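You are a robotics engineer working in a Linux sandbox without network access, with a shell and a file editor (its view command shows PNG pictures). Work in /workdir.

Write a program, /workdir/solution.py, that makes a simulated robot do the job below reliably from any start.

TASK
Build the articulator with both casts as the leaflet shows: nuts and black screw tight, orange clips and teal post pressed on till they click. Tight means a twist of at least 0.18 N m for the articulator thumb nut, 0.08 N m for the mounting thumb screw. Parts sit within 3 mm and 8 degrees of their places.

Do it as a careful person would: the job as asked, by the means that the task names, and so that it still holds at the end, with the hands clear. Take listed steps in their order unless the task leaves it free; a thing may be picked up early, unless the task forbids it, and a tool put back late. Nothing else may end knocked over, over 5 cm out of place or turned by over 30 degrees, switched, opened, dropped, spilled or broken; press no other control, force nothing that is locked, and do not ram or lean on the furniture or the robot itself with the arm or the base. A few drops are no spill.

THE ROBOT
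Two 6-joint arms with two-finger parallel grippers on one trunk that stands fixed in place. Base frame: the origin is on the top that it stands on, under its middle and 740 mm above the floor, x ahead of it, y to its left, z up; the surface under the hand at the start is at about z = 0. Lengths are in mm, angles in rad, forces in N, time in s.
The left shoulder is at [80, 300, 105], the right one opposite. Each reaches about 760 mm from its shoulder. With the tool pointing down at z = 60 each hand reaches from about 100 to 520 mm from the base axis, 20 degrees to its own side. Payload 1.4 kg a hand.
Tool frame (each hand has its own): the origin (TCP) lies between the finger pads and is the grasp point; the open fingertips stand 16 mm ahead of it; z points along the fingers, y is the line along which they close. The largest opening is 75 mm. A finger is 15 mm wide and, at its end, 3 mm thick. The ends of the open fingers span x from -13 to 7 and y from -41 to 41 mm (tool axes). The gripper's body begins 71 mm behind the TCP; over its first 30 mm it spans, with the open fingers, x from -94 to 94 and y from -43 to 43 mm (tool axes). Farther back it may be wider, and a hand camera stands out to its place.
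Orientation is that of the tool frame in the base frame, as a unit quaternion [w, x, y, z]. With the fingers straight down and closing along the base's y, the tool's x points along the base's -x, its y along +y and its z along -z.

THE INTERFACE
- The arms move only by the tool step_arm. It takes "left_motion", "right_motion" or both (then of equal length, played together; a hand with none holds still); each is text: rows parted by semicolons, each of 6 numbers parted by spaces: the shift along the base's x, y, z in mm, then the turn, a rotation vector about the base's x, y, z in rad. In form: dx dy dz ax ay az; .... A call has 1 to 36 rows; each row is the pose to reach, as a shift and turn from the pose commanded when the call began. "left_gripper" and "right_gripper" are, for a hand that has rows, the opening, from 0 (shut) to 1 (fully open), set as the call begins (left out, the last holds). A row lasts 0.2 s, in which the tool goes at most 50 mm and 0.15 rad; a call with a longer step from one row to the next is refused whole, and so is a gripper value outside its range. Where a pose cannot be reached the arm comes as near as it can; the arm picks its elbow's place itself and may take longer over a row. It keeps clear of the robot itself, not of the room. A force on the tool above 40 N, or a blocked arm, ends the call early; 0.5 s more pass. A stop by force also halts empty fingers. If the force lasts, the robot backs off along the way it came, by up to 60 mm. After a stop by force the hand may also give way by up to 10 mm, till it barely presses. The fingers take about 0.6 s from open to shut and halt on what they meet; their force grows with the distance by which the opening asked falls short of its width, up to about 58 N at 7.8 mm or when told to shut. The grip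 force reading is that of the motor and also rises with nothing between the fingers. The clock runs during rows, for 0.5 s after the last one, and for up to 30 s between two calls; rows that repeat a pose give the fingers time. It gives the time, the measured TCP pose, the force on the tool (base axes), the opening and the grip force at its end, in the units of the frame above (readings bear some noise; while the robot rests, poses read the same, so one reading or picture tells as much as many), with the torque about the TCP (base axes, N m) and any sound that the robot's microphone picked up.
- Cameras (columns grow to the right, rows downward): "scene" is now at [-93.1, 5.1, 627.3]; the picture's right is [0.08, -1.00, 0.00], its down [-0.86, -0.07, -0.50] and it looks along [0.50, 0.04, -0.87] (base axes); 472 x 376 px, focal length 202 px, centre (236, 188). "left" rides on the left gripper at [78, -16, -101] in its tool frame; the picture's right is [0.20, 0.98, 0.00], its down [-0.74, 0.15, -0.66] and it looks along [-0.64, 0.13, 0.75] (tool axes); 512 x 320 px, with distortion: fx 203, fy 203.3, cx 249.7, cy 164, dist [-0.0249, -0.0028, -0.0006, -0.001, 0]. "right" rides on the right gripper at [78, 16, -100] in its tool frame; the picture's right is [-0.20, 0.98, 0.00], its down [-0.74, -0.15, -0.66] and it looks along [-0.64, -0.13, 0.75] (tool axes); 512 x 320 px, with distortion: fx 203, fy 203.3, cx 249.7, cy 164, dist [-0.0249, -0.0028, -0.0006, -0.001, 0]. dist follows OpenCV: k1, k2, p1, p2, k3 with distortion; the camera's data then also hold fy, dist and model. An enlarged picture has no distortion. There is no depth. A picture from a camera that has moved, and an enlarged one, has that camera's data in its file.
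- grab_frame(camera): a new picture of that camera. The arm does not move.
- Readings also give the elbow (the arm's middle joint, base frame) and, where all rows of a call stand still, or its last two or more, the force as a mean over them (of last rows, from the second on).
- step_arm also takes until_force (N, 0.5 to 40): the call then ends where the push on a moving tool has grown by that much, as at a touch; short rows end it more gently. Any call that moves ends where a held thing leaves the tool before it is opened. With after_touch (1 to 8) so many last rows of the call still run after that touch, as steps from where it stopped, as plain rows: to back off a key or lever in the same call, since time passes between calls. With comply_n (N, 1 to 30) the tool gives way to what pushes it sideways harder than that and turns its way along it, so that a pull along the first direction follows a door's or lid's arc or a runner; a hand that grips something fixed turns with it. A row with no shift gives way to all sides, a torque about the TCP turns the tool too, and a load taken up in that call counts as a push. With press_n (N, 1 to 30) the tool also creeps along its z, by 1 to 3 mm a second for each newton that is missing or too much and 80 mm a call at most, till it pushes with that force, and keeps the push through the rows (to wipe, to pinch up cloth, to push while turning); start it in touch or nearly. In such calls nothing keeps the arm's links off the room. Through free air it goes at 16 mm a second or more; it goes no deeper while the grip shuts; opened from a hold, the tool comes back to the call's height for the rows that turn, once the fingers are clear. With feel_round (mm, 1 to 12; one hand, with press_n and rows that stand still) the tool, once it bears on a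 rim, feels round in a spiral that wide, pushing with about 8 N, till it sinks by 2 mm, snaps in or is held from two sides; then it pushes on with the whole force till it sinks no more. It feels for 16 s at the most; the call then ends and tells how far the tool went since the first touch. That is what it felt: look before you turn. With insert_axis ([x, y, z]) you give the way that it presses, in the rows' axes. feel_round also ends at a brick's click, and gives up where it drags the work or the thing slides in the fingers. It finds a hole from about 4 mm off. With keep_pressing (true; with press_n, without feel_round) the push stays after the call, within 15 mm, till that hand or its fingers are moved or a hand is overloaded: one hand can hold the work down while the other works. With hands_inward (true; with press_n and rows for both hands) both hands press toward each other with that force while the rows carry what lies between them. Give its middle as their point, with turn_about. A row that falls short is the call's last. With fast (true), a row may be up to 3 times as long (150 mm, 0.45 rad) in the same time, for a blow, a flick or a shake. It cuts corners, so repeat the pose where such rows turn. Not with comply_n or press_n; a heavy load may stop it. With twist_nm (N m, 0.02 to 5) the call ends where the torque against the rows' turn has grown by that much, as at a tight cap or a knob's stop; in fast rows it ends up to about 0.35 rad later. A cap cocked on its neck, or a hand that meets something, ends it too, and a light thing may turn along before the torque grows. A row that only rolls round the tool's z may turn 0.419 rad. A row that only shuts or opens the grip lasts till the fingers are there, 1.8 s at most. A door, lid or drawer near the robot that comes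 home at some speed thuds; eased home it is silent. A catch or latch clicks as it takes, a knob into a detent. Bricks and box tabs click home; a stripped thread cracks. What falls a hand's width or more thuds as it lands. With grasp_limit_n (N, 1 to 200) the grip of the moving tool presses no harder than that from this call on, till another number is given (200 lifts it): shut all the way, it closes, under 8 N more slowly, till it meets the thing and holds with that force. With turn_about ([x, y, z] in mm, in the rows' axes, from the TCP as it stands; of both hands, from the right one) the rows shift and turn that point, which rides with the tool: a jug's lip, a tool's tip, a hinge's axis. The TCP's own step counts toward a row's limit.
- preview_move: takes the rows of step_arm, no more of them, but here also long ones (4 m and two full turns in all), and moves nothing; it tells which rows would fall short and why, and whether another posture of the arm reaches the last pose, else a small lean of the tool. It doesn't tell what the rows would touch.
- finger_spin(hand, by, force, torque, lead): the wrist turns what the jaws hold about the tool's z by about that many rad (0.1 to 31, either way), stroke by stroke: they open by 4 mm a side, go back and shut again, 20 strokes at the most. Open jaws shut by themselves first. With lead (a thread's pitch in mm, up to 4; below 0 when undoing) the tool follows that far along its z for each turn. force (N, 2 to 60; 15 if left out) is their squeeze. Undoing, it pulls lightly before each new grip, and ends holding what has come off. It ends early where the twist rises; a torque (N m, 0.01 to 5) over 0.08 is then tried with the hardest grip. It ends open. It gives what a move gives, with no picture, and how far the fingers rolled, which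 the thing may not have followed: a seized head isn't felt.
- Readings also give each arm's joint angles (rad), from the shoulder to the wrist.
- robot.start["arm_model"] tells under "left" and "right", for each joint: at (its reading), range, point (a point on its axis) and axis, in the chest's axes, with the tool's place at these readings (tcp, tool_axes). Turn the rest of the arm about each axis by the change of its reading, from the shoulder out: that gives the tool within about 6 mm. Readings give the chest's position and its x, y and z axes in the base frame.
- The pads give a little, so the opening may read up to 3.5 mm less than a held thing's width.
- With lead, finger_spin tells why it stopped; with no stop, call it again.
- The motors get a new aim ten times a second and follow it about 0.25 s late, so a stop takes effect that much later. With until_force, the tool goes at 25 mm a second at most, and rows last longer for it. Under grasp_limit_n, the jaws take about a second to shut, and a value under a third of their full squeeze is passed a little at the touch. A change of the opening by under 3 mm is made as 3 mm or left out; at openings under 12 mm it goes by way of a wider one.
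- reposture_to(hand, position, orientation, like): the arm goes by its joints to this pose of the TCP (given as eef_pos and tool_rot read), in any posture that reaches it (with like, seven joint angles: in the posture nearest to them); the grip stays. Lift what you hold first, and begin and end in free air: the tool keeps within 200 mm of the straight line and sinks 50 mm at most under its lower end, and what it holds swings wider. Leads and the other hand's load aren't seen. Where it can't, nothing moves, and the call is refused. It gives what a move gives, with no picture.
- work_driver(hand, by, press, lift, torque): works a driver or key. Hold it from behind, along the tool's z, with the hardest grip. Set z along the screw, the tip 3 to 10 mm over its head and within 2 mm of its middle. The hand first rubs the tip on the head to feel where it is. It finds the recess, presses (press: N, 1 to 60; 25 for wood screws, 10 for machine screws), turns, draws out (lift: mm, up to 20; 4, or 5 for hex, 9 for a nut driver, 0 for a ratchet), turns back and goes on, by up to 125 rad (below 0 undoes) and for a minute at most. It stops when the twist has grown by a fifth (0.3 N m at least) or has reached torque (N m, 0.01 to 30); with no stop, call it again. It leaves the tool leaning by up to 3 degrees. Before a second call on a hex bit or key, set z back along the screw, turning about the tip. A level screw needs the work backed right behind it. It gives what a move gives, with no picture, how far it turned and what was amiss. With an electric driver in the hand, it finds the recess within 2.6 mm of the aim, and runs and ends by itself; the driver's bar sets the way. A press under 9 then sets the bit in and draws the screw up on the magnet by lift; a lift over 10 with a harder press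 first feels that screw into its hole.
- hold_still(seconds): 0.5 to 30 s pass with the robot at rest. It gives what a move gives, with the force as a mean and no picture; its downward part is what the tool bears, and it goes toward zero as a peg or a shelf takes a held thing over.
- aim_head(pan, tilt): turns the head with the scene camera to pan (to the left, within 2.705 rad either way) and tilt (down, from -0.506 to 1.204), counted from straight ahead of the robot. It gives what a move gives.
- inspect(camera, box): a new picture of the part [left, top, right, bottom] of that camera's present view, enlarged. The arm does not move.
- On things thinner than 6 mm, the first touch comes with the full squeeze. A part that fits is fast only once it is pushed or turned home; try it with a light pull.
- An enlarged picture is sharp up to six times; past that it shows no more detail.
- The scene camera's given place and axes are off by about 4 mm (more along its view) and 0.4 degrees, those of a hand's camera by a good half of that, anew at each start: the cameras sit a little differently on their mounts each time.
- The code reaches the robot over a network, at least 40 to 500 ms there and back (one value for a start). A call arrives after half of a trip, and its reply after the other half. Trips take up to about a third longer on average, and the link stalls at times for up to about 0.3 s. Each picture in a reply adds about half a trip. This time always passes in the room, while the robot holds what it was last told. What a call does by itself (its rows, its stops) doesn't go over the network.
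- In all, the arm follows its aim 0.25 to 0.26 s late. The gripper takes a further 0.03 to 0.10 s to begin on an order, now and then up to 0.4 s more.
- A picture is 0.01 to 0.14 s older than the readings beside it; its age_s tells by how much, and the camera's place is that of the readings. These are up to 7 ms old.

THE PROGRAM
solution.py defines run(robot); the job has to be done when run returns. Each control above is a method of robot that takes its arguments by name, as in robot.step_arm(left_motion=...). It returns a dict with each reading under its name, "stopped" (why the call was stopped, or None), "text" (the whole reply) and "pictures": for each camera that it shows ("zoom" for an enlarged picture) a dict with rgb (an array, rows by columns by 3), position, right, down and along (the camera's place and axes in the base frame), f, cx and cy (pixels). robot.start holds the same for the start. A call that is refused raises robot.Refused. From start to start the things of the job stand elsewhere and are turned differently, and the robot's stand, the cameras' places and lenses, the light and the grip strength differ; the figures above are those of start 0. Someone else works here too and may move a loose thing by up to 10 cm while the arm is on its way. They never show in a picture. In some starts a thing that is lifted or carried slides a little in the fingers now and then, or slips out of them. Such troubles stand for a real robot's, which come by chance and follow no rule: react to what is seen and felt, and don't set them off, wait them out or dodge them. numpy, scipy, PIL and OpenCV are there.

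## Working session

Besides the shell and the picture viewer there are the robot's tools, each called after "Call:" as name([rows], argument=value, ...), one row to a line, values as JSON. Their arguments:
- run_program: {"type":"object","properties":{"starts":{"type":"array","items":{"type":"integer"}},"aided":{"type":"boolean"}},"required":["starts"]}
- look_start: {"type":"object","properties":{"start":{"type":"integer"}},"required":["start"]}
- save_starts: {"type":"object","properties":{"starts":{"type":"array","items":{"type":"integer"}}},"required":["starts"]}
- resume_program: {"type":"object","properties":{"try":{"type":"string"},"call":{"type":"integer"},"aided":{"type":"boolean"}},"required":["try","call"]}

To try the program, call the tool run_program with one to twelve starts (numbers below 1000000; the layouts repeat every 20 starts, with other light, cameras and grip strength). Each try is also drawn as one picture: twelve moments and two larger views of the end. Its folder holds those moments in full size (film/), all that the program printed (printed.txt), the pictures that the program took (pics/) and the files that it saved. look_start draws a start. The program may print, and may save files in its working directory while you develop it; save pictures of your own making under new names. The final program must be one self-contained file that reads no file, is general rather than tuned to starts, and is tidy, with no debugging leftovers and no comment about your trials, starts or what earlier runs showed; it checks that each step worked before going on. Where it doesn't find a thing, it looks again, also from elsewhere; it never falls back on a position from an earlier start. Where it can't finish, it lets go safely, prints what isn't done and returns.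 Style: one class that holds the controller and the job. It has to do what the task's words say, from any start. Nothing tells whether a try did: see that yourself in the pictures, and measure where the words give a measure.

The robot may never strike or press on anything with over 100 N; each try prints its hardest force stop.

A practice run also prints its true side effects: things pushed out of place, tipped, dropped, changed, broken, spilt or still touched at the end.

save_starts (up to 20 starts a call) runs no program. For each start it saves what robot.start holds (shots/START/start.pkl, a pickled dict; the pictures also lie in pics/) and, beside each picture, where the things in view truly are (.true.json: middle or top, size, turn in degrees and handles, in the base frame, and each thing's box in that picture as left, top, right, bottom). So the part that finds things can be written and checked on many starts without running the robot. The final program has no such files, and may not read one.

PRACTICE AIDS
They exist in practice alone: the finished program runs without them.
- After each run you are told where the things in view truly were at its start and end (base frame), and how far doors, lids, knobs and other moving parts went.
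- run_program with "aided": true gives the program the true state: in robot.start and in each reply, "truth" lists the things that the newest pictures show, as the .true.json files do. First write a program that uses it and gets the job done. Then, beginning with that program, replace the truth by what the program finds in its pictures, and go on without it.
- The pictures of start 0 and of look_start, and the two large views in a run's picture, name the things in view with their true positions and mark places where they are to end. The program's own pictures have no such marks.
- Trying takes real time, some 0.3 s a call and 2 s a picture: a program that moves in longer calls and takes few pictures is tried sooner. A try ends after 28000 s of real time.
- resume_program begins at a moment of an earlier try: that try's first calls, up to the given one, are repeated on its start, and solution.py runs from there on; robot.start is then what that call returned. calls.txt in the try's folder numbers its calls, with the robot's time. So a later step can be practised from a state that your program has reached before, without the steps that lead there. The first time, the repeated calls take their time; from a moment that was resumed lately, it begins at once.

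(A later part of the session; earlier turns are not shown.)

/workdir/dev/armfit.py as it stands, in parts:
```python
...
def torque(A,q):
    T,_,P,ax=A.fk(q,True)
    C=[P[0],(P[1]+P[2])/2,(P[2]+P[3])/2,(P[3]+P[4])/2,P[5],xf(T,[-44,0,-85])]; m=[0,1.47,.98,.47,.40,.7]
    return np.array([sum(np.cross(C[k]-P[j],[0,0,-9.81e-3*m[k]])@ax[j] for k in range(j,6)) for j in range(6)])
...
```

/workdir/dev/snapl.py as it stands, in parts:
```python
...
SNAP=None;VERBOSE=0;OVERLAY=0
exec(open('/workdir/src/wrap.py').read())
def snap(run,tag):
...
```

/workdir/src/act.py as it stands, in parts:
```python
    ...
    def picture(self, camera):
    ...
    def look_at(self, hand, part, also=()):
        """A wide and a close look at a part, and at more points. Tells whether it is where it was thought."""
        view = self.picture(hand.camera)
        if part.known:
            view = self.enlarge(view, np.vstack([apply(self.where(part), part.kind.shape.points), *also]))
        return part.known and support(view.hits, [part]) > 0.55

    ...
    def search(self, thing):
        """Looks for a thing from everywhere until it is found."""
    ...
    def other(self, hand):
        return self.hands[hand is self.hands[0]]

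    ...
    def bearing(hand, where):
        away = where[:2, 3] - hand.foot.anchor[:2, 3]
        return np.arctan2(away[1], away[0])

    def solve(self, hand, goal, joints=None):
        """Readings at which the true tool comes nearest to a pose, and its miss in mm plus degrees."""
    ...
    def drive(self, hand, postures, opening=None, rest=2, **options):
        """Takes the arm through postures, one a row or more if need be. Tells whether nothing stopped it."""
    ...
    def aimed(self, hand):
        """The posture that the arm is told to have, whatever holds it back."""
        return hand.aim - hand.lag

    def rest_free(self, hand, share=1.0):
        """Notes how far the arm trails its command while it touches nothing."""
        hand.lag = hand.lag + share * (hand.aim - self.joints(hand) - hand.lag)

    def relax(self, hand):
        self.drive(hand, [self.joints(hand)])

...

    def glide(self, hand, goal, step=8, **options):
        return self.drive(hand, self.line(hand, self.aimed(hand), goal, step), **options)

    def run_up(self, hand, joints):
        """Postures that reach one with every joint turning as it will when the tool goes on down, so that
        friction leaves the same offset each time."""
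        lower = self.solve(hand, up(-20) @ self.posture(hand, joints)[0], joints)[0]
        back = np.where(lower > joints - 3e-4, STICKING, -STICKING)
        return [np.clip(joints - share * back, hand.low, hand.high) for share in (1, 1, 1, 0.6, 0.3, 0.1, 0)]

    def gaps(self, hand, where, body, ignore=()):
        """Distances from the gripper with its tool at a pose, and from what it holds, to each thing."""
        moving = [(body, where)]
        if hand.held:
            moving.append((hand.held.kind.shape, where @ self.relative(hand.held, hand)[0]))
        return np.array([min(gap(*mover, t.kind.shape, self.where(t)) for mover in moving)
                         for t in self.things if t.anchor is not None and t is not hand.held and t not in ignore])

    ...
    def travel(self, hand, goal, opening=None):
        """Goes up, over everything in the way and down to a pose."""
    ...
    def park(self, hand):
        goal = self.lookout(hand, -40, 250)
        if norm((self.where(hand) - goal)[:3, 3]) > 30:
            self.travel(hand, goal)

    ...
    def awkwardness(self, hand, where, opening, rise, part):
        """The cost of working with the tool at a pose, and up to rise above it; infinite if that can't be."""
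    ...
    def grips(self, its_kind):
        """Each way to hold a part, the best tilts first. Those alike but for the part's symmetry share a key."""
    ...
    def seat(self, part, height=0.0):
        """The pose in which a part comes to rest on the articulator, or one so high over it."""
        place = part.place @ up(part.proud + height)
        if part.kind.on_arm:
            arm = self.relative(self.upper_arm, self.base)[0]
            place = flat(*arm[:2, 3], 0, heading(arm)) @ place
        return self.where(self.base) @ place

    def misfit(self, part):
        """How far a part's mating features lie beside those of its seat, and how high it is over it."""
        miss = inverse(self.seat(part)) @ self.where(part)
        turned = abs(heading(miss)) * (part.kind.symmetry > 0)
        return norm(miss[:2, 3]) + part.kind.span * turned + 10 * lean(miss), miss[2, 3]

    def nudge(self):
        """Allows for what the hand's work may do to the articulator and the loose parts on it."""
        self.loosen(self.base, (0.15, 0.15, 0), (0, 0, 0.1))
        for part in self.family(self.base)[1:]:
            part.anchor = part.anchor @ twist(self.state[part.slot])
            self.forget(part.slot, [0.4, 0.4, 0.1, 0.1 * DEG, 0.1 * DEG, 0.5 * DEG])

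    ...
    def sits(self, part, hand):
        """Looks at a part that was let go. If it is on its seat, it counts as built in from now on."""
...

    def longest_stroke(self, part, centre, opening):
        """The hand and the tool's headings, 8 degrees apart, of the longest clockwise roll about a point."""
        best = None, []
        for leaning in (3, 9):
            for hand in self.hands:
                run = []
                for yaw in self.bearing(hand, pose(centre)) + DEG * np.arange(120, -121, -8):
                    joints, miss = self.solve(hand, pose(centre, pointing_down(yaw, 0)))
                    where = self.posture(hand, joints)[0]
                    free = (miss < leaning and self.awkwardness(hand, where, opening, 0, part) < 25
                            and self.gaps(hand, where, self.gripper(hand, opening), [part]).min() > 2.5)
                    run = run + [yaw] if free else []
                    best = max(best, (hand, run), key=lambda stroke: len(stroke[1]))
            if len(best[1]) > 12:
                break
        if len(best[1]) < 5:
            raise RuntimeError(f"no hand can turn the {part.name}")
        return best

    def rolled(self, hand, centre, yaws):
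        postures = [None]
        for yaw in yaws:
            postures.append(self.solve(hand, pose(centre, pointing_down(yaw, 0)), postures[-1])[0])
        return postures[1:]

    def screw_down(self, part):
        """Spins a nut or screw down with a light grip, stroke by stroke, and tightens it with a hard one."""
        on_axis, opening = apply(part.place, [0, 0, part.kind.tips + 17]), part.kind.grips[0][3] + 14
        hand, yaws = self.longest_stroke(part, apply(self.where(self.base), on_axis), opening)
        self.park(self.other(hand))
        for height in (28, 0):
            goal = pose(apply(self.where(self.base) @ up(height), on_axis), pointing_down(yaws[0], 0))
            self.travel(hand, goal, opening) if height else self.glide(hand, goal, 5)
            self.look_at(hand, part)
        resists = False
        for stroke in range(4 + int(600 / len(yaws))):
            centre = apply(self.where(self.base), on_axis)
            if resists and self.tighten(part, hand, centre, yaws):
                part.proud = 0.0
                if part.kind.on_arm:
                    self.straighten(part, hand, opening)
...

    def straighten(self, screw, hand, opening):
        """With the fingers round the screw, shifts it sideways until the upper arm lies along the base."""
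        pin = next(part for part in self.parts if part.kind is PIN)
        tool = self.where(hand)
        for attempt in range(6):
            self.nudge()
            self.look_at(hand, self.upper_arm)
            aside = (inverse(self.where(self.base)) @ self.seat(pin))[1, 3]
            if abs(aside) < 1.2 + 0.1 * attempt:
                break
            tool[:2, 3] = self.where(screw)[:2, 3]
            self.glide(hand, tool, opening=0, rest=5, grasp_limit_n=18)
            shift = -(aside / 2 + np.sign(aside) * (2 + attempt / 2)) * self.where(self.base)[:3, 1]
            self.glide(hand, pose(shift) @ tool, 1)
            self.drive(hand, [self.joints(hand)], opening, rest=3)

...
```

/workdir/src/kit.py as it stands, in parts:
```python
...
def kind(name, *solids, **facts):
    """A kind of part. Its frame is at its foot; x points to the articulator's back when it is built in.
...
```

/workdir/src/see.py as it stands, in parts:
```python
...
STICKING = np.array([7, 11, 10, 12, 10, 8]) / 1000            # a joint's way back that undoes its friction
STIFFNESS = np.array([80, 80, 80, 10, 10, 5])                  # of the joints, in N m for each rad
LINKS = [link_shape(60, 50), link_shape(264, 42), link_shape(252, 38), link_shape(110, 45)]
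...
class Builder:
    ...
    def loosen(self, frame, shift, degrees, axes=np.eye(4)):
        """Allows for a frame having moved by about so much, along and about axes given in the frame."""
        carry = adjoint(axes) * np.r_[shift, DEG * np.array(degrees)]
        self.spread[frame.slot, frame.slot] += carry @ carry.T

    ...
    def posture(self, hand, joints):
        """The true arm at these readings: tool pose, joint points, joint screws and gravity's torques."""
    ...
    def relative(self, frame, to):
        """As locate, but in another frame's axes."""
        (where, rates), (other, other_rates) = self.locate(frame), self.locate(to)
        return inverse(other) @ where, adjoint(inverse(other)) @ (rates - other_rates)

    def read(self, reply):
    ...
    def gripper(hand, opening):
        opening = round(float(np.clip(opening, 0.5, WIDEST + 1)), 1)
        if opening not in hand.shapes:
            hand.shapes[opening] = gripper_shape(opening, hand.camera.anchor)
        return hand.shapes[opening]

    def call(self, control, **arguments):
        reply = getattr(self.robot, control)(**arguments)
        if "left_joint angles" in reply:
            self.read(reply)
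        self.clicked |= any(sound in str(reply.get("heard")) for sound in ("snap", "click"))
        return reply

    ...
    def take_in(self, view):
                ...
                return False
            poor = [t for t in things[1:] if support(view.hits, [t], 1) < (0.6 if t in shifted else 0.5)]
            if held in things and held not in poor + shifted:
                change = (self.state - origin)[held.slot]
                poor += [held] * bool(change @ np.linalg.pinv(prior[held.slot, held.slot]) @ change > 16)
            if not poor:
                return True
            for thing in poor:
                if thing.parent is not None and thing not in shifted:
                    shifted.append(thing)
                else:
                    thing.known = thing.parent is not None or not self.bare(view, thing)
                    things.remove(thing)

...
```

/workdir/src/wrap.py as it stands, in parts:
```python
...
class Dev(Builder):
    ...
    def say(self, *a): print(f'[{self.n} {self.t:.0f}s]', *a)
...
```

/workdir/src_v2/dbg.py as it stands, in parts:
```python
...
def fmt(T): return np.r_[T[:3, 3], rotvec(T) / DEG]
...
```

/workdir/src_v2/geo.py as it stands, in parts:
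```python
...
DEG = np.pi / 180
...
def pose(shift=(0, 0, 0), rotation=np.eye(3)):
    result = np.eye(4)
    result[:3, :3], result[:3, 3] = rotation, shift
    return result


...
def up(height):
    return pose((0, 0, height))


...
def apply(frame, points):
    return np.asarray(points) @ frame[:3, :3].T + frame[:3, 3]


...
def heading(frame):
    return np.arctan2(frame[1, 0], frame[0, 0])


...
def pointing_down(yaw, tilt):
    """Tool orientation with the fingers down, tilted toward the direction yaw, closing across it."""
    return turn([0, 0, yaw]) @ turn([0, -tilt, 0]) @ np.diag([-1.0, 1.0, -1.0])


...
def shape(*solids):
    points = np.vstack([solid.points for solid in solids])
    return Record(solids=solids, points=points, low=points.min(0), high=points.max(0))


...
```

View /tmp/m.png

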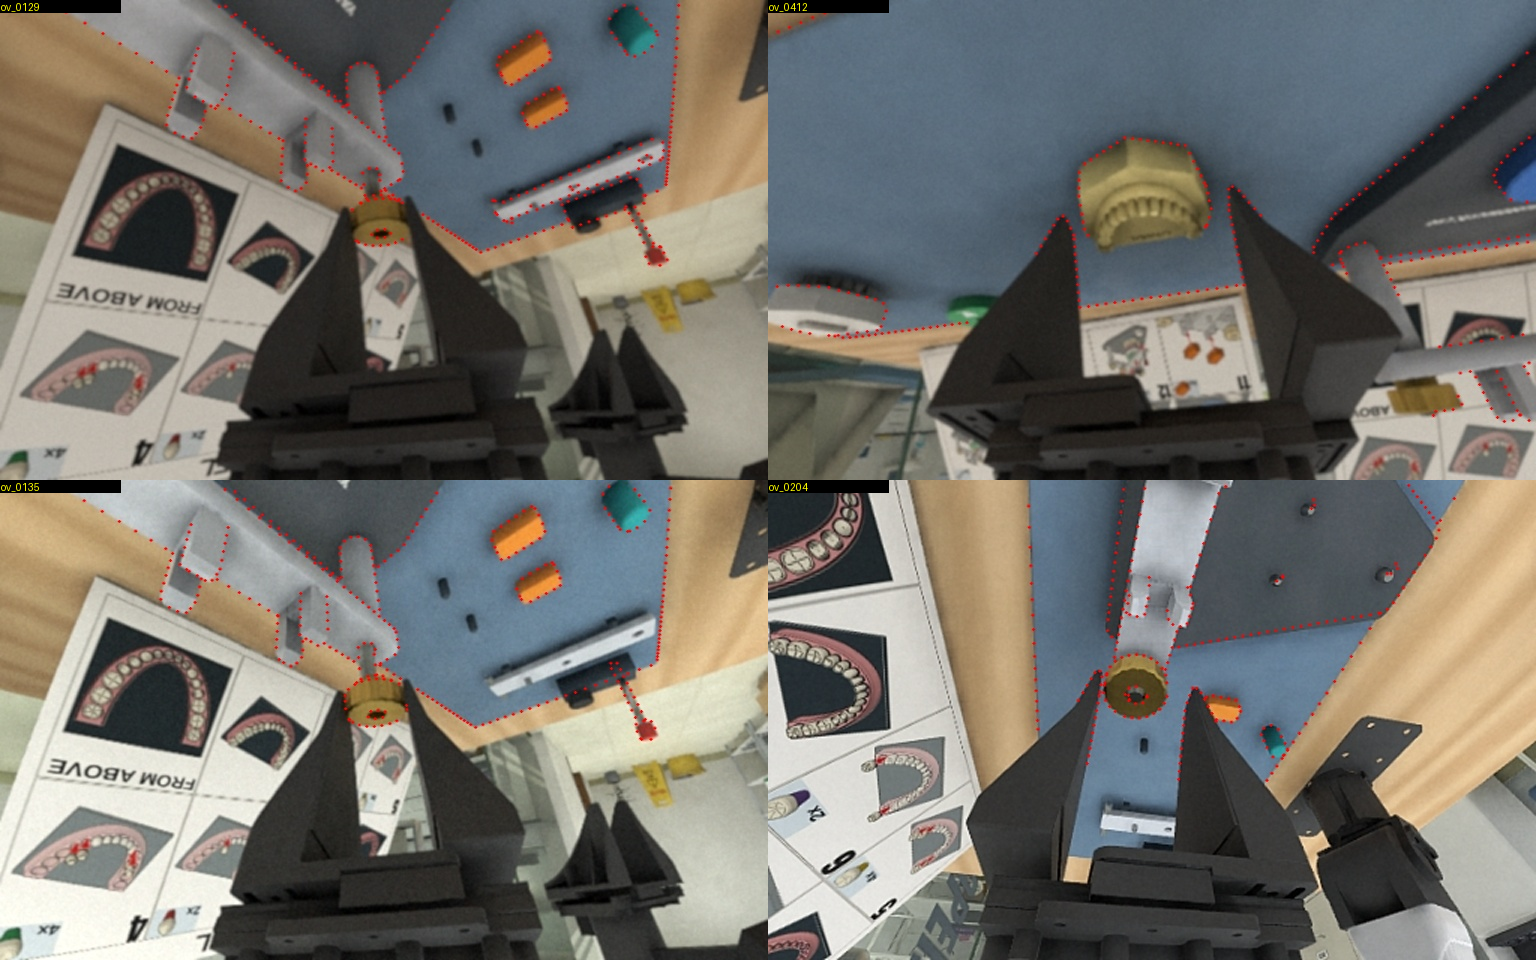

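```bash
cd /workdir && cp -r src src_v3 && python3 - <<'E'
import re
s=open('src/act.py').read()
a=s.index('    def longest_stroke(self'); b=s.index('    def straighten(self')
new='''    def longest_stroke(self, part, centre, opening):
        """The hand and the tool's headings, 5 degrees apart, of the longest clockwise roll about a point."""
        best = None, []
        for leaning in (3, 9):
            for hand in self.hands:
                run = []
                for yaw in self.bearing(hand, pose(centre)) + DEG * np.arange(120, -121, -5):
                    joints, miss = self.solve(hand, pose(centre, pointing_down(yaw, 0)))
                    where = self.posture(hand, joints)[0]
                    free = (miss < leaning and self.awkwardness(hand, where, opening, 0, part) < 25
                            and self.gaps(hand, where, self.gripper(hand, opening), [part]).min() > 2.5)
                    run = run + [yaw] if free else []
                    best = max(best, (hand, run), key=lambda stroke: len(stroke[1]))
            if len(best[1]) > 18:
                break
        if len(best[1]) < 8:
            raise RuntimeError(f"no hand can turn the {part.name}")
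        return best

    def astride(self, part, yaw):
        """The tool's pose with the fingers beside the head of a nut or screw."""
        return pose(apply(self.where(self.base) @ part.place, [0, 0, part.kind.tips + 17]), pointing_down(yaw, 0))

    def reach_round(self, part, opening):
        """Brings open fingers beside a nut or screw. Returns the hand and the headings of its stroke."""
        for _ in range(4):
            self.search(self.base)
            hand, yaws = self.longest_stroke(part, self.astride(part, 0)[:3, 3], opening)
            self.park(self.other(hand))
            self.travel(hand, up(28) @ self.astride(part, yaws[0]), opening)
            self.look_at(hand, part)
            if self.base.known and self.glide(hand, self.astride(part, yaws[0]), 5):
                self.look_at(hand, part)
                return hand, yaws
        raise RuntimeError(f"the fingers don't get round the {part.name}")

    def tighten(self, part, hand, last):
        """Rolls on in small steps, as far as the reading last at most. Tells whether the wanted twist is felt."""
        joints, twists = self.joints(hand), [0.0]
        while len(twists) < 20 and joints[5] > last and hand.width > 20:
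            joints = joints - [0, 0, 0, 0, 0, 1.5 * DEG]
            if not self.drive(hand, [joints], rest=0):
                break
            twists.append(hand.torque[2])
            if np.mean(twists[-2:]) > part.kind.torque:
                return True
        return False

    def stroke(self, part, hand, yaws, opening):
        """Grips a nut or screw, turns it, lets go and turns back. Tells whether it was gripped and is tight."""
        postures = [None]
        for yaw in yaws:
            postures.append(self.solve(hand, self.astride(part, yaw), postures[-1])[0])
        postures = postures[1:]
        self.drive(hand, postures[:1], 0, rest=6, grasp_limit_n=200)
        gripped = abs(hand.width - part.kind.grips[0][3] + 1) < 3.5
        resists = gripped and not self.drive(hand, postures, rest=1, twist_nm=0.12)
        tight = resists and self.tighten(part, hand, postures[-1][5])
        if resists:
            self.relax(hand)
        reached = np.argmin([abs(joints[5] - hand.joints[5]) for joints in postures])
        self.drive(hand, [self.joints(hand)] * 2 + postures[reached::-4] + postures[:1], opening, rest=4, fast=True)
        self.rest_free(hand, 1 if resists else 0.4)
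        return gripped, tight

    def screw_down(self, part):
        """Turns a nut or screw until it is tight on its seat. Tells whether it got so."""
        opening = part.kind.grips[0][3] + 14
        for _ in range(3):
            hand, yaws = self.reach_round(part, opening)
            for _ in range(4 + 700 // len(yaws)):
                gripped, tight = self.stroke(part, hand, yaws, opening)
                self.nudge()
                self.loosen(part, (0, 0, 0.7), (0, 0, 0))
                self.look_at(hand, part)
                if not (gripped and self.base.known):
                    break
                if tight and self.misfit(part)[1] + part.proud < 2:
                    part.proud = 0.0
                    if part.kind.on_arm:
                        self.straighten(part, hand, opening)
                    return self.sits(part, hand)
            self.glide(hand, up(28) @ self.where(hand))
        return False

'''
s=s[:a]+new+s[b:]
open('src/act.py','w').write(s)
s=open('src/see.py').read()
s=s.replace("if thing.parent is not None and thing not in shifted:","if (thing.parent is not None or thing is self.base) and thing not in shifted:")
s=s.replace("np.array([80, 80, 80, 10, 10, 5]) ","np.array([80, 80, 80, 10, 10, 10])")
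open('src/see.py','w').write(s)
s=open('src/wrap.py').read()
a=s.index('    def rolled(self'); b=s.index('    def glide(self')
s=s[:a]+'''    def stroke(self, part, hand, yaws, opening):
        r = super().stroke(part, hand, yaws, opening)
        self.say('  stroke', r, 'part z', round(self.relative(part, self.base)[0][2, 3], 1), 'tool off', (self.where(hand) - self.astride(part, 0))[:3, 3].round(1), 'base', fmt(self.where(self.base))[[0, 1, 5]], 'lag', (hand.lag / DEG).round(1))
        return r
    def tighten(self, part, hand, last):
        n = self.n; r = super().tighten(part, hand, last)
        self.say('  TIGHTEN', r, [(l[2][hand.name + '_ft_torque'][2], round(l[2][hand.name + '_joint angles'][6] / DEG, 1), l[2][hand.name + '_gripper_width']) for l in self.log[n - self.n - 1:]]); return r
'''+s[b:]
open('src/wrap.py','w').write(s)
E
grep -n "STIFFNESS" src/*.py; python3 dev/make.py --snap 024_start23:3 --stop 5
```

```text
src/act.py:532:            if self.clicked or not self.drive(hand, [start - force * levers / STIFFNESS], rest=1):
src/see.py:10:STIFFNESS = np.array([80, 80, 80, 10, 10, 10])                 # of the joints, in N m for each rad
src/x_p.py:19:        ok = b.drive(hand, [start - force * levers / STIFFNESS], rest=2)
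/workdir/runs/024_start23 call 108
```

```bash
cd /workdir && python3 dev/make.py --snap 024_start23:3 --stop 4
```

```text
/workdir/runs/024_start23 call 108
```

Call:
resume_program(try="024_start23", call=108)

```text
start 23: the program ran to its end; ended at 637 s after 177 calls; force stops 0; side effects: none; picture: runs/025_start23/film.png
truly, at the start (base frame, mm): column sleeve middle [286.0, 215.0, 39.0], turned -90.0 degrees; column sleeve middle [286.0, 265.0, 39.0], turned -90.0 degrees; hinge bridge middle [233.0, 315.0, 26.0], turned 0.0 degrees; pin table middle [266.0, -395.0, 14.0], turned -90.0 degrees; lower mounting plate middle [186.0, -220.0, 16.0], turned -90.0 degrees; lower study cast middle [184.0, -310.0, 22.0], turned -90.0 degrees; upper study cast middle [270.0, -315.0, 25.0], turned -90.0 degrees; upper mounting plate middle [274.0, -225.0, 14.0], turned -90.0 degrees; upper arm middle [236.0, 385.0, 23.0], turned -90.0 degrees; incisal pin middle [191.0, 460.0, 56.0], turned -90.0 degrees; articulator thumb nut middle [344.0, -240.0, 16.0], turned -90.0 degrees; hinge clip middle [231.0, 210.0, 15.0], turned -90.0 degrees; articulator thumb nut middle [344.0, -305.0, 16.0], turned -90.0 degrees; hinge clip middle [231.0, 262.0, 15.0], turned -90.0 degrees; rest post middle [176.0, 230.0, 22.0], turned -90.0 degrees; jaw leaflet middle [551.0, 255.0, 133.0], turned -90.0 degrees
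truly, at the end (base frame, mm): column sleeve middle [269.0, 39.0, 53.0], turned -142.0 degrees; column sleeve middle [311.0, 151.0, 53.0], turned -142.0 degrees; hinge bridge middle [289.0, 95.0, 102.0], turned -111.0 degrees; pin table middle [266.0, -395.0, 14.0], turned -90.0 degrees; lower mounting plate middle [186.0, -220.0, 16.0], turned -90.0 degrees; lower study cast middle [184.0, -310.0, 22.0], turned -90.0 degrees; wax bite middle [182.0, -398.0, 13.0], turned -90.0 degrees; upper study cast middle [270.0, -315.0, 25.0], turned -90.0 degrees; upper mounting plate middle [274.0, -225.0, 14.0], turned -90.0 degrees; upper arm middle [236.0, 385.0, 23.0], turned -90.0 degrees; articulator thumb nut middle [344.0, -240.0, 16.0], turned -90.0 degrees; hinge clip middle [231.0, 210.0, 15.0], turned -90.0 degrees; articulator thumb nut middle [311.0, 152.0, 103.0], turned -41.0 degrees; hinge clip middle [231.0, 262.0, 15.0], turned -90.0 degrees; mounting thumb screw middle [236.0, 460.0, 32.0], turned -90.0 degrees; rest post middle [176.0, 230.0, 22.0], turned -90.0 degrees
art z 92.5 tool off [ 0.4 -0.1  0.3] base [234.06  86.59  -0.13] lag [ 0.  -0.4  0.3 -0.2 -0.1  0.2]
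[199 458s]   stroke (True, False) part z 91.6 tool off [ 0.6 -0.1  0.9] base [234.06  86.57  -0.15] lag [ 0.1 -0.4  0.4 -0.3 -0.   0.2]
[205 484s]   stroke (True, False) part z 90.8 tool off [-0.9  0.8 -0.7] base [234.1   86.61  -0.14] lag [ 0.1 -0.3  0.2 -0.2 -0.1  0.2]
[211 509s]   stroke (True, False) part z 90.0 tool off [-0.5 -0.2 -0.4] base [234.14  86.67  -0.18] lag [ 0.  -0.3  0.2 -0.2 -0.   0.1]
[217 532s]   stroke (True, False) part z 89.1 tool off [ 0.9 -0.1 -0.7] base [234.17  86.81  -0.18] lag [ 0.1 -0.4  0.2 -0.2 -0.   0.2]
[221 546s] step_arm {'stopped': 'stopped in row 26 (left hand): the torque grew by the amount asked; the commanded pose is now the measured one'}
[240 562s]   TIGHTEN False [(0.01, 5.8, 24.9), (0.1, 5.6, 24.9), (0.13, 4.8, 24.9), (0.16, 3.6, 24.9), (0.18, 2.4, 24.9), (0.3, 0.9, 24.9), (0.19, -0.2, 24.9), (0.12, -2.0, 24.9), (0.04, -4.2, 24.9), (0.33, -4.6, 24.9), (0.02, -6.5, 24.9), (0.05, -8.2, 24.9), (0.01, -10.2, 24.9), (0.09, -11.5, 24.9), (0.02, -12.8, 24.9), (0.03, -14.5, 24.9), (0.0, -15.9, 24.9), (0.06, -17.4, 24.9), (0.01, -18.7, 24.9), (0.06, -20.3, 24.9)]
[242 567s]   stroke (True, False) part z 88.4 tool off [-0.2  0.2 -0.9] base [234.24  86.91  -0.22] lag [ 0.3 -0.1 -0.4  0.5  0.3  0.6]
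[243 567s]   pic l 203  [ 0.4 -0.4 -0.4  0.  -0.   0.1] mat:88 bas:22 bri3:27 thu4:94 upp12:90 cli14:100 pos15:100 lef:97  
[243 567s] REFIT base False mat:88 bas:19 bri3:22 thu4:94 upp12:90 cli14:100 pos15:100 lef:97 [234.25  87.02   8.    -0.01  -0.04  -0.15]
[245 571s] SEARCH base
[260 601s]   found base [217.6 122.5   8.    0.    0.  -20.4]
[263 601s] stroke left 89 -151
[272 626s] step_arm {'stopped': 'stopped in row 4 (left hand): the torque grew by the amount asked; the commanded pose is now the measured one'}
[279 632s]   TIGHTEN True [(-0.09, 104.6, 24.9), (0.06, 104.4, 24.9), (0.13, 104.2, 24.9), (0.22, 103.4, 24.9), (0.27, 102.2, 24.9), (0.16, 100.8, 24.9), (0.34, 99.8, 24.9), (0.55, 98.5, 24.9)]
[281 635s]   stroke (True, True) part z 88.2 tool off [ 0.3 -0.1 -3.5] base [217.78 122.46 -20.43] lag [ 0.2 -0.1 -1.4  1.4  0.5  0.2]
[283 635s]   misfit 0.06 [ 0.  -0.  -7.6] [0.1 0.2 0.6]
[285 635s]   misfit 0.29 [-0.1  0.2 -0.4] [-0.   0.6  0.5]
[285 635s] placed thumb nut (4) [73.87 60.12 87.55 -0.42  0.5  75.47] base [217.75 122.25   7.97   0.02   0.   -20.43]
[285 635s] SNAP 4
real clock 02:01:38
real time 1051 cpu 34
```

```bash
cd /workdir && cut -c1-260 runs/025_start23/printed.txt | head -60; sed -n 215,245p runs/025_start23/calls.txt; ls runs/025_start23 runs/025_start23/film
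```

```text
[108 0s] SNAP 3
[108 0s] grip thumb nut (4) right yaw 0 tilt 25 cost 3.7 3.1s take seat
[113 210s]   pic r 203  [ 0.3  1.1  2.5 -0.2  0.   0. ] mat:100 thu4:0 thu5:95 pin7:100 upp10:100 upp11:79 rig:97 LOST ['thumb nut (4)'] 
[116 216s] SEARCH thumb nut (4)
[123 235s]   found holder [210.5 462.6   8.    0.   -0.    2.2]
[123 235s]   found thumb screw (17) [231.9 461.3  18.5   0.    0.    0.2]
[128 245s]   found thumb nut (4) [ 320.7 -398.7    8.     0.     0.     0.2]
[131 252s] grip thumb nut (4) right yaw -15 tilt 25 cost 3.7 3.4s take seat
[141 270s] grasp True 25.3 tool miss [-0.09  0.   -1.91] at [ 320.9 -399.2    8.2   -0.2   -0.1    0.3]
[146 282s]   misfit 2.82 [ 2.2 -1.4 10.2] [-0.6  0.9  0.1]
[149 285s]   misfit 0.62 [ 0.3  0.5 11.9] [0.4 0.2 0.2]
[152 289s]   misfit 0.9 [-0.6 -0.6  0.2] [ 0.3 -0.2  0.1]
[156 293s]   misfit 1.06 [-0.7 -0.8  0.2] [ 0.2 -0.2 -0. ]
[156 293s] placed thumb nut (4) [73.33 59.25 95.74  0.31  0.03 74.98] base [233.84  86.13   8.02  -0.    -0.03   0.18]
[156 293s] stroke left 88 -152
[169 340s]   stroke (True, False) part z 95.2 tool off [ 1.2 -1.1 -0.3] base [233.8   86.22   0.12] lag [-0.1 -0.4  0.2 -0.2 -0.1 -0.1]
[175 364s]   stroke (True, False) part z 94.5 tool off [ 0.2  1.8 -0. ] base [233.9   86.31   0.04] lag [ 0.  -0.4  0.2 -0.3 -0.1  0.1]
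[181 387s]   stroke (True, False) part z 93.8 tool off [ 1.5 -0.9  0.5] base [233.9   86.39  -0.02] lag [-0.  -0.5  0.3 -0.2 -0.1  0.1]
[187 410s]   stroke (True, False) part z 93.2 tool off [-1.   0.8  0.4] base [234.    86.52  -0.1 ] lag [ 0.1 -0.3  0.2 -0.2 -0.   0.2]
[193 435s]   stroke (True, False) part z 92.5 tool off [ 0.4 -0.1  0.3] base [234.06  86.59  -0.13] lag [ 0.  -0.4  0.3 -0.2 -0.1  0.2]
[199 458s]   stroke (True, False) part z 91.6 tool off [ 0.6 -0.1  0.9] base [234.06  86.57  -0.15] lag [ 0.1 -0.4  0.4 -0.3 -0.   0.2]
[205 484s]   stroke (True, False) part z 90.8 tool off [-0.9  0.8 -0.7] base [234.1   86.61  -0.14] lag [ 0.1 -0.3  0.2 -0.2 -0.1  0.2]
[211 509s]   stroke (True, False) part z 90.0 tool off [-0.5 -0.2 -0.4] base [234.14  86.67  -0.18] lag [ 0.  -0.3  0.2 -0.2 -0.   0.1]
[217 532s]   stroke (True, False) part z 89.1 tool off [ 0.9 -0.1 -0.7] base [234.17  86.81  -0.18] lag [ 0.1 -0.4  0.2 -0.2 -0.   0.2]
[221 546s] step_arm {'stopped': 'stopped in row 26 (left hand): the torque grew by the amount asked; the commanded pose is now the measured one'}
[240 562s]   TIGHTEN False [(0.01, 5.8, 24.9), (0.1, 5.6, 24.9), (0.13, 4.8, 24.9), (0.16, 3.6, 24.9), (0.18, 2.4, 24.9), (0.3, 0.9, 24.9), (0.19, -0.2, 24.9), (0.12, -2.0, 24.9), (0.04, -4.2, 24.9), (0.33, -4.6, 24.9), (0.02, -6.5, 24.9), (0.05, -8.2, 24.9), 
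[242 567s]   stroke (True, False) part z 88.4 tool off [-0.2  0.2 -0.9] base [234.24  86.91  -0.22] lag [ 0.3 -0.1 -0.4  0.5  0.3  0.6]
[243 567s]   pic l 203  [ 0.4 -0.4 -0.4  0.  -0.   0.1] mat:88 bas:22 bri3:27 thu4:94 upp12:90 cli14:100 pos15:100 lef:97  
[243 567s] REFIT base False mat:88 bas:19 bri3:22 thu4:94 upp12:90 cli14:100 pos15:100 lef:97 [234.25  87.02   8.    -0.01  -0.04  -0.15]
[245 571s] SEARCH base
[260 601s]   found base [217.6 122.5   8.    0.    0.  -20.4]
[263 601s] stroke left 89 -151
[272 626s] step_arm {'stopped': 'stopped in row 4 (left hand): the torque grew by the amount asked; the commanded pose is now the measured one'}
[279 632s]   TIGHTEN True [(-0.09, 104.6, 24.9), (0.06, 104.4, 24.9), (0.13, 104.2, 24.9), (0.22, 103.4, 24.9), (0.27, 102.2, 24.9), (0.16, 100.8, 24.9), (0.34, 99.8, 24.9), (0.55, 98.5, 24.9)]
[281 635s]   stroke (True, True) part z 88.2 tool off [ 0.3 -0.1 -3.5] base [217.78 122.46 -20.43] lag [ 0.2 -0.1 -1.4  1.4  0.5  0.2]
[283 635s]   misfit 0.06 [ 0.  -0.  -7.6] [0.1 0.2 0.6]
[285 635s]   misfit 0.29 [-0.1  0.2 -0.4] [-0.   0.6  0.5]
[285 635s] placed thumb nut (4) [73.87 60.12 87.55 -0.42  0.5  75.47] base [217.75 122.25   7.97   0.02   0.   -20.43]
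[285 635s] SNAP 4
real clock 02:01:38
real time 1051 cpu 34
215 524.2 s step_arm
216 527.6 s step_arm
217 532.3 s step_arm
218 532.4 s grab_frame
219 532.8 s inspect
220 535.1 s step_arm
221 545.6 s step_arm
222 546.4 s step_arm
223 547.3 s step_arm
224 548.1 s step_arm
225 549.0 s step_arm
226 549.8 s step_arm
227 550.7 s step_arm
228 551.5 s step_arm
229 552.4 s step_arm
230 553.2 s step_arm
231 554.3 s step_arm
232 555.1 s step_arm
233 556.0 s step_arm
234 556.9 s step_arm
235 557.8 s step_arm
236 558.6 s step_arm
237 559.5 s step_arm
238 560.3 s step_arm
239 561.1 s step_arm
240 562.0 s step_arm
241 563.2 s step_arm
242 566.9 s step_arm
243 567.0 s grab_frame
244 568.6 s inspect
245 570.7 s step_arm
runs/025_start23:
calls.txt
film
film.png
ov_0113.jpg
ov_0243.jpg
pics
printed.txt
snap_3.pkl
snap_4.pkl
snap_v113.pkl
snap_v243.pkl
solution.py
start.pkl

runs/025_start23/film:
00_0s.png
01_27s.png
02_60s.png
03_89s.png
04_114s.png
05_148s.png
06_187s.png
07_245s.png
08_313s.png
09_426s.png
10_546s.png
11_637s.png
```

View /workdir/runs/025_start23/film.png

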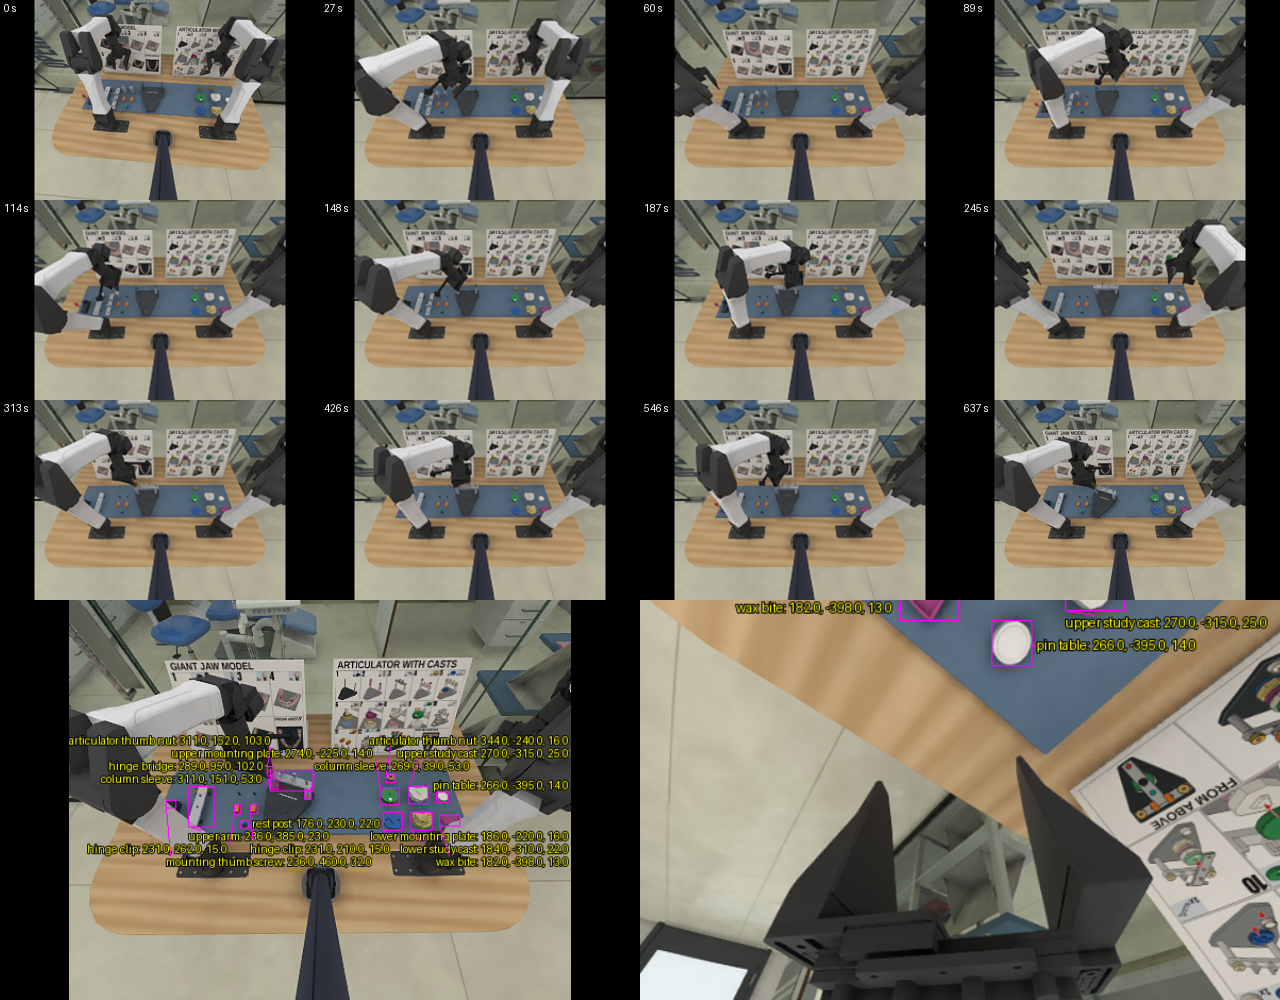

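```bash
cd /workdir && python3 - <<'E'
import cv2,numpy as np
ims=[]
for f in ('09_426s','10_546s','11_637s'):
    im=cv2.imread(f'runs/025_start23/film/{f}.png'); h,w=im.shape[:2]; print(im.shape)
    ims.append(cv2.resize(im[int(h*.25):int(h*.65),int(w*.28):int(w*.6)],(500,500),interpolation=cv2.INTER_CUBIC))
ov=cv2.imread('runs/025_start23/ov_0243.jpg')
top=np.hstack(ims); bot=np.zeros((ov.shape[0],top.shape[1],3),np.uint8); bot[:,:ov.shape[1]]=ov
cv2.imwrite('/tmp/m.png',np.vstack([top,bot]))
E
```

```text
(400, 640, 3)
(400, 640, 3)
(400, 640, 3)
```

View /tmp/m.png

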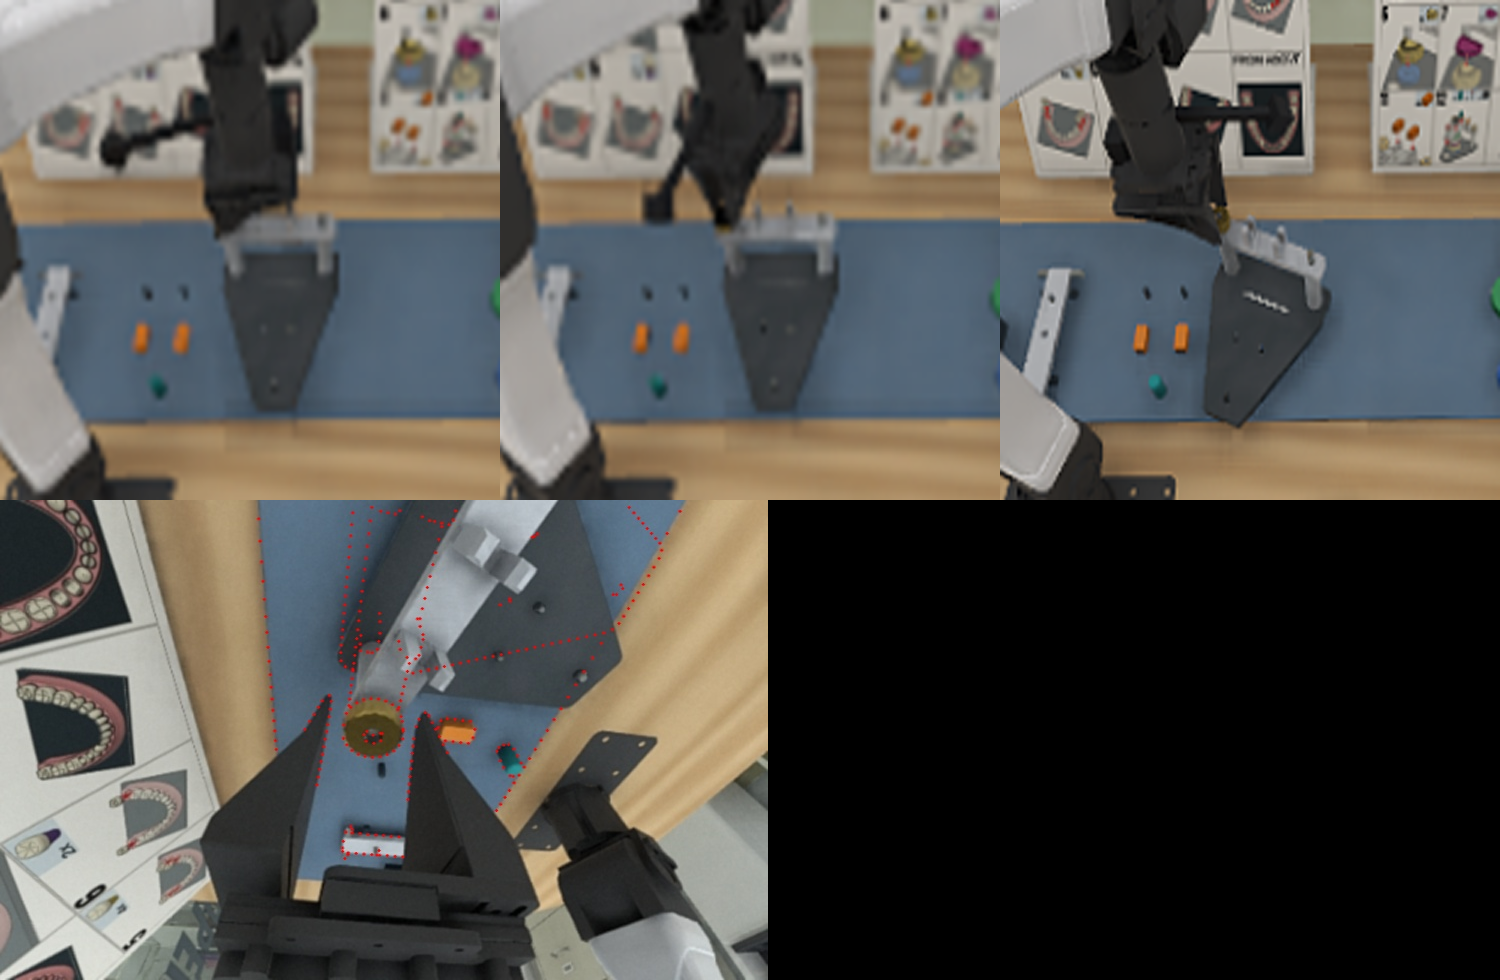

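```bash
cd /workdir && cat > src/x_hold.py <<'E'

def experiment(b):
    part = b.parts[3]; hand = b.hands[0]; b.n = 219
    b.read(b.call('hold_still', seconds=0.5))
    hand.lag = DEG * np.array([0.1, -0.4, 0.2, -0.2, 0, 0.2]); hand.aim = hand.joints + hand.lag
    def yaw():
        b.loosen(b.base, (1, 1, 0), (0, 0, 1)); b.picture(hand.camera); return fmt(b.where(b.base))[[0, 1, 5]]
    def post(y, d, j=None): return b.solve(hand, up(-d) @ b.astride(part, y * DEG), j)[0]
    def info(): return f'T {hand.torque[2]:.2f} wind {10 * (hand.joints[5] - b.aimed(hand)[5]):.2f} F {hand.force} J6 {hand.joints[5] / DEG:.1f} w {hand.width} off {(b.where(hand) - b.astride(part, 0))[:3, 3].round(1)}'
    b.say('base', yaw(), info())
    b.drive(hand, [post(88, 0)], 0, rest=6, grasp_limit_n=200); b.say('shut', info())
    b.drive(hand, [post(88, 4), post(88, 8)], rest=2); b.say('pressed', info())
    ok = b.drive(hand, [post(y, 8) for y in range(88, -150, -5)], rest=1, twist_nm=0.12); b.say('stroke', ok, info(), yaw())
    y0 = (heading(b.where(hand)) / DEG) % 360 - 180
    for d in (8, 0, 4, 14, -3):
        b.drive(hand, [b.joints(hand)], 42, rest=4)
        b.drive(hand, b.run_up(hand, post(y0, 0)), rest=3); b.rest_free(hand)
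        b.drive(hand, b.run_up(hand, post(y0, 0)), rest=3)
        first = yaw(); b.say('=== depth', d, 'base', first, info())
        b.drive(hand, [post(y0, 0)], 0, rest=6, grasp_limit_n=200); b.say('shut', info())
        b.drive(hand, [post(y0, d / 2), post(y0, d)], rest=2); b.say('pressed', info())
        for k in range(1, 13):
            b.drive(hand, [post(y0 - 1.5 * k, d)], rest=0); text = info(); now = yaw()
            b.say(k, text, 'base', now - first)
            if abs(now[2] - first[2]) > 1.2 or hand.torque[2] > 0.75: break
E
python3 dev/make.py --snap 025_start23:v243 --exp x_hold
```

```text
/workdir/runs/025_start23 call 243
```

Call:
resume_program(try="025_start23", call=219)

```text
start 23: the program ran to its end; ended at 675 s after 156 calls; force stops 0; side effects: ar nut1 is still touched; picture: runs/026_start23/film.png
truly, at the start (base frame, mm): column sleeve middle [286.0, 215.0, 39.0], turned -90.0 degrees; column sleeve middle [286.0, 265.0, 39.0], turned -90.0 degrees; hinge bridge middle [233.0, 315.0, 26.0], turned 0.0 degrees; pin table middle [266.0, -395.0, 14.0], turned -90.0 degrees; lower mounting plate middle [186.0, -220.0, 16.0], turned -90.0 degrees; lower study cast middle [184.0, -310.0, 22.0], turned -90.0 degrees; upper study cast middle [270.0, -315.0, 25.0], turned -90.0 degrees; upper mounting plate middle [274.0, -225.0, 14.0], turned -90.0 degrees; upper arm middle [236.0, 385.0, 23.0], turned -90.0 degrees; incisal pin middle [191.0, 460.0, 56.0], turned -90.0 degrees; articulator thumb nut middle [344.0, -240.0, 16.0], turned -90.0 degrees; hinge clip middle [231.0, 210.0, 15.0], turned -90.0 degrees; articulator thumb nut middle [344.0, -305.0, 16.0], turned -90.0 degrees; hinge clip middle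 [231.0, 262.0, 15.0], turned -90.0 degrees; rest post middle [176.0, 230.0, 22.0], turned -90.0 degrees; jaw leaflet middle [551.0, 255.0, 133.0], turned -90.0 degrees
truly, at the end (base frame, mm): column sleeve middle [310.0, 25.0, 53.0], turned -122.0 degrees; column sleeve middle [311.0, 145.0, 53.0], turned -122.0 degrees; hinge bridge middle [310.0, 85.0, 102.0], turned -90.0 degrees; pin table middle [266.0, -395.0, 14.0], turned -90.0 degrees; lower mounting plate middle [186.0, -220.0, 16.0], turned -90.0 degrees; lower study cast middle [184.0, -310.0, 22.0], turned -90.0 degrees; wax bite middle [182.0, -398.0, 13.0], turned -90.0 degrees; upper study cast middle [270.0, -315.0, 25.0], turned -90.0 degrees; upper mounting plate middle [274.0, -225.0, 14.0], turned -90.0 degrees; upper arm middle [235.0, 385.0, 23.0], turned -90.0 degrees; incisal pin middle [191.0, 460.0, 56.0], turned -90.0 degrees; articulator thumb nut middle [344.0, -240.0, 16.0], turned -90.0 degrees; hinge clip middle [231.0, 210.0, 15.0], turned -90.0 degrees; articulator thumb nut middle [311.0, 146.0, 103.0], turned -22.0 degrees; hinge clip middle [231.0, 262.0, 15.0], turned -90.0 degrees; rest post middle [176.0, 230.0, 22.0], turned -90.0 degrees
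off [ 0.8 -0.4 -2.5] base [-0.03 -0.07  0.01]
[333 642s] 6 T -0.14 wind -0.06 F [0.2, 0.1, 10.2] J6 -1.9 w 25.3 off [ 1.2 -0.9 -2.6] base [ 0.02 -0.34 -0.  ]
[335 643s] 7 T -0.09 wind -0.05 F [1.8, 0.1, 9.1] J6 -3.1 w 25.1 off [ 1.5 -0.8 -2.4] base [-0.07 -0.18 -0.01]
[337 644s] 8 T -0.01 wind 0.11 F [0.2, 1.2, 8.4] J6 -3.5 w 25.1 off [ 1.1 -0.9 -2.6] base [-0.14 -0.2  -0.02]
[339 645s] 9 T 0.11 wind 0.21 F [-0.7, 0.2, 7.0] J6 -4.2 w 24.9 off [ 1.1 -1.  -2.6] base [-0.02 -0.08 -0.02]
[341 646s] 10 T 0.25 wind 0.31 F [-1.1, 0.6, 6.6] J6 -5.0 w 24.9 off [ 1.1 -1.5 -2.5] base [-0.03 -0.2  -0.02]
[343 648s] 11 T 0.35 wind 0.39 F [2.8, -2.2, 10.8] J6 -5.8 w 24.9 off [ 1.4 -1.4 -2.2] base [-0.08 -0.01 -0.03]
[345 649s] 12 T 0.58 wind 0.52 F [2.4, -1.8, 8.1] J6 -6.4 w 24.9 off [ 1.4 -1.9 -2.5] base [-0.04  0.12 -0.04]
[349 656s] === depth -3 base [234.38  87.5   -0.07] T 0.00 wind 0.04 F [-1.2, 0.3, 1.2] J6 6.5 w 41.8 off [ 0.1 -0.5 -0.9]
[350 659s] shut T -0.04 wind 0.07 F [0.6, 0.6, 1.7] J6 6.6 w 26.4 off [ 0.8 -0.2 -1.5]
[351 661s] pressed T -0.05 wind 0.07 F [-1.1, 0.6, -1.3] J6 6.6 w 26.4 off [ 0.2  0.2 -1.3]
[353 662s] 1 T -0.01 wind 0.24 F [1.9, -0.8, -0.9] J6 6.3 w 26.4 off [ 0.5 -0.1 -1.4] base [ 0.01 -0.06  0.01]
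[355 663s] 2 T 0.02 wind 0.26 F [-0.9, 2.0, -3.0] J6 5.1 w 26.2 off [-0.4 -0.1 -1. ] base [-0.   -0.11  0.  ]
[357 664s] 3 T 0.07 wind 0.18 F [2.3, -1.3, 1.0] J6 3.4 w 26.2 off [ 0.6 -0.4 -1. ] base [-0.08 -0.13 -0.  ]
[359 665s] 4 T -0.03 wind 0.10 F [-1.3, -0.1, -2.5] J6 1.6 w 25.8 off [ 0.4 -0.  -1. ] base [ 0.01 -0.11  0.01]
[361 666s] 5 T -0.05 wind 0.07 F [1.8, -2.9, 1.2] J6 0.1 w 25.6 off [ 1.1  0.2 -1.1] base [-0.18  0.03  0.02]
[363 668s] 6 T -0.10 wind 0.02 F [0.1, -0.7, -0.8] J6 -1.5 w 25.5 off [ 1.1 -0.5 -0.6] base [-0.21 -0.03  0.01]
[365 669s] 7 T -0.12 wind 0.05 F [0.6, -0.2, -1.8] J6 -2.6 w 25.1 off [ 1.1 -0.7 -1.2] base [-0.2  -0.23  0.02]
[367 670s] 8 T -0.01 wind 0.16 F [-0.7, 1.7, -3.8] J6 -3.2 w 25.1 off [ 0.7 -0.5 -1.1] base [-0.18 -0.28  0.02]
[369 671s] 9 T 0.06 wind 0.27 F [-0.4, 1.6, -4.3] J6 -3.9 w 25.1 off [ 0.7 -0.5 -1.1] base [-0.1  -0.21  0.03]
[371 672s] 10 T 0.12 wind 0.34 F [1.9, -1.1, 0.0] J6 -4.8 w 24.9 off [ 1.2 -1.7 -0.8] base [-0.16 -0.13 -0.  ]
[373 673s] 11 T 0.23 wind 0.45 F [-0.3, 0.9, -2.4] J6 -5.5 w 24.9 off [ 1.  -1.5 -1.2] base [-0.07 -0.15  0.03]
[375 674s] 12 T 0.31 wind 0.56 F [-0.3, -2.5, 0.0] J6 -6.2 w 24.9 off [ 1.4 -1.8 -0.8] base [ 0.03 -0.13  0.01]
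real clock 02:37:26
real time 395 cpu 10
```

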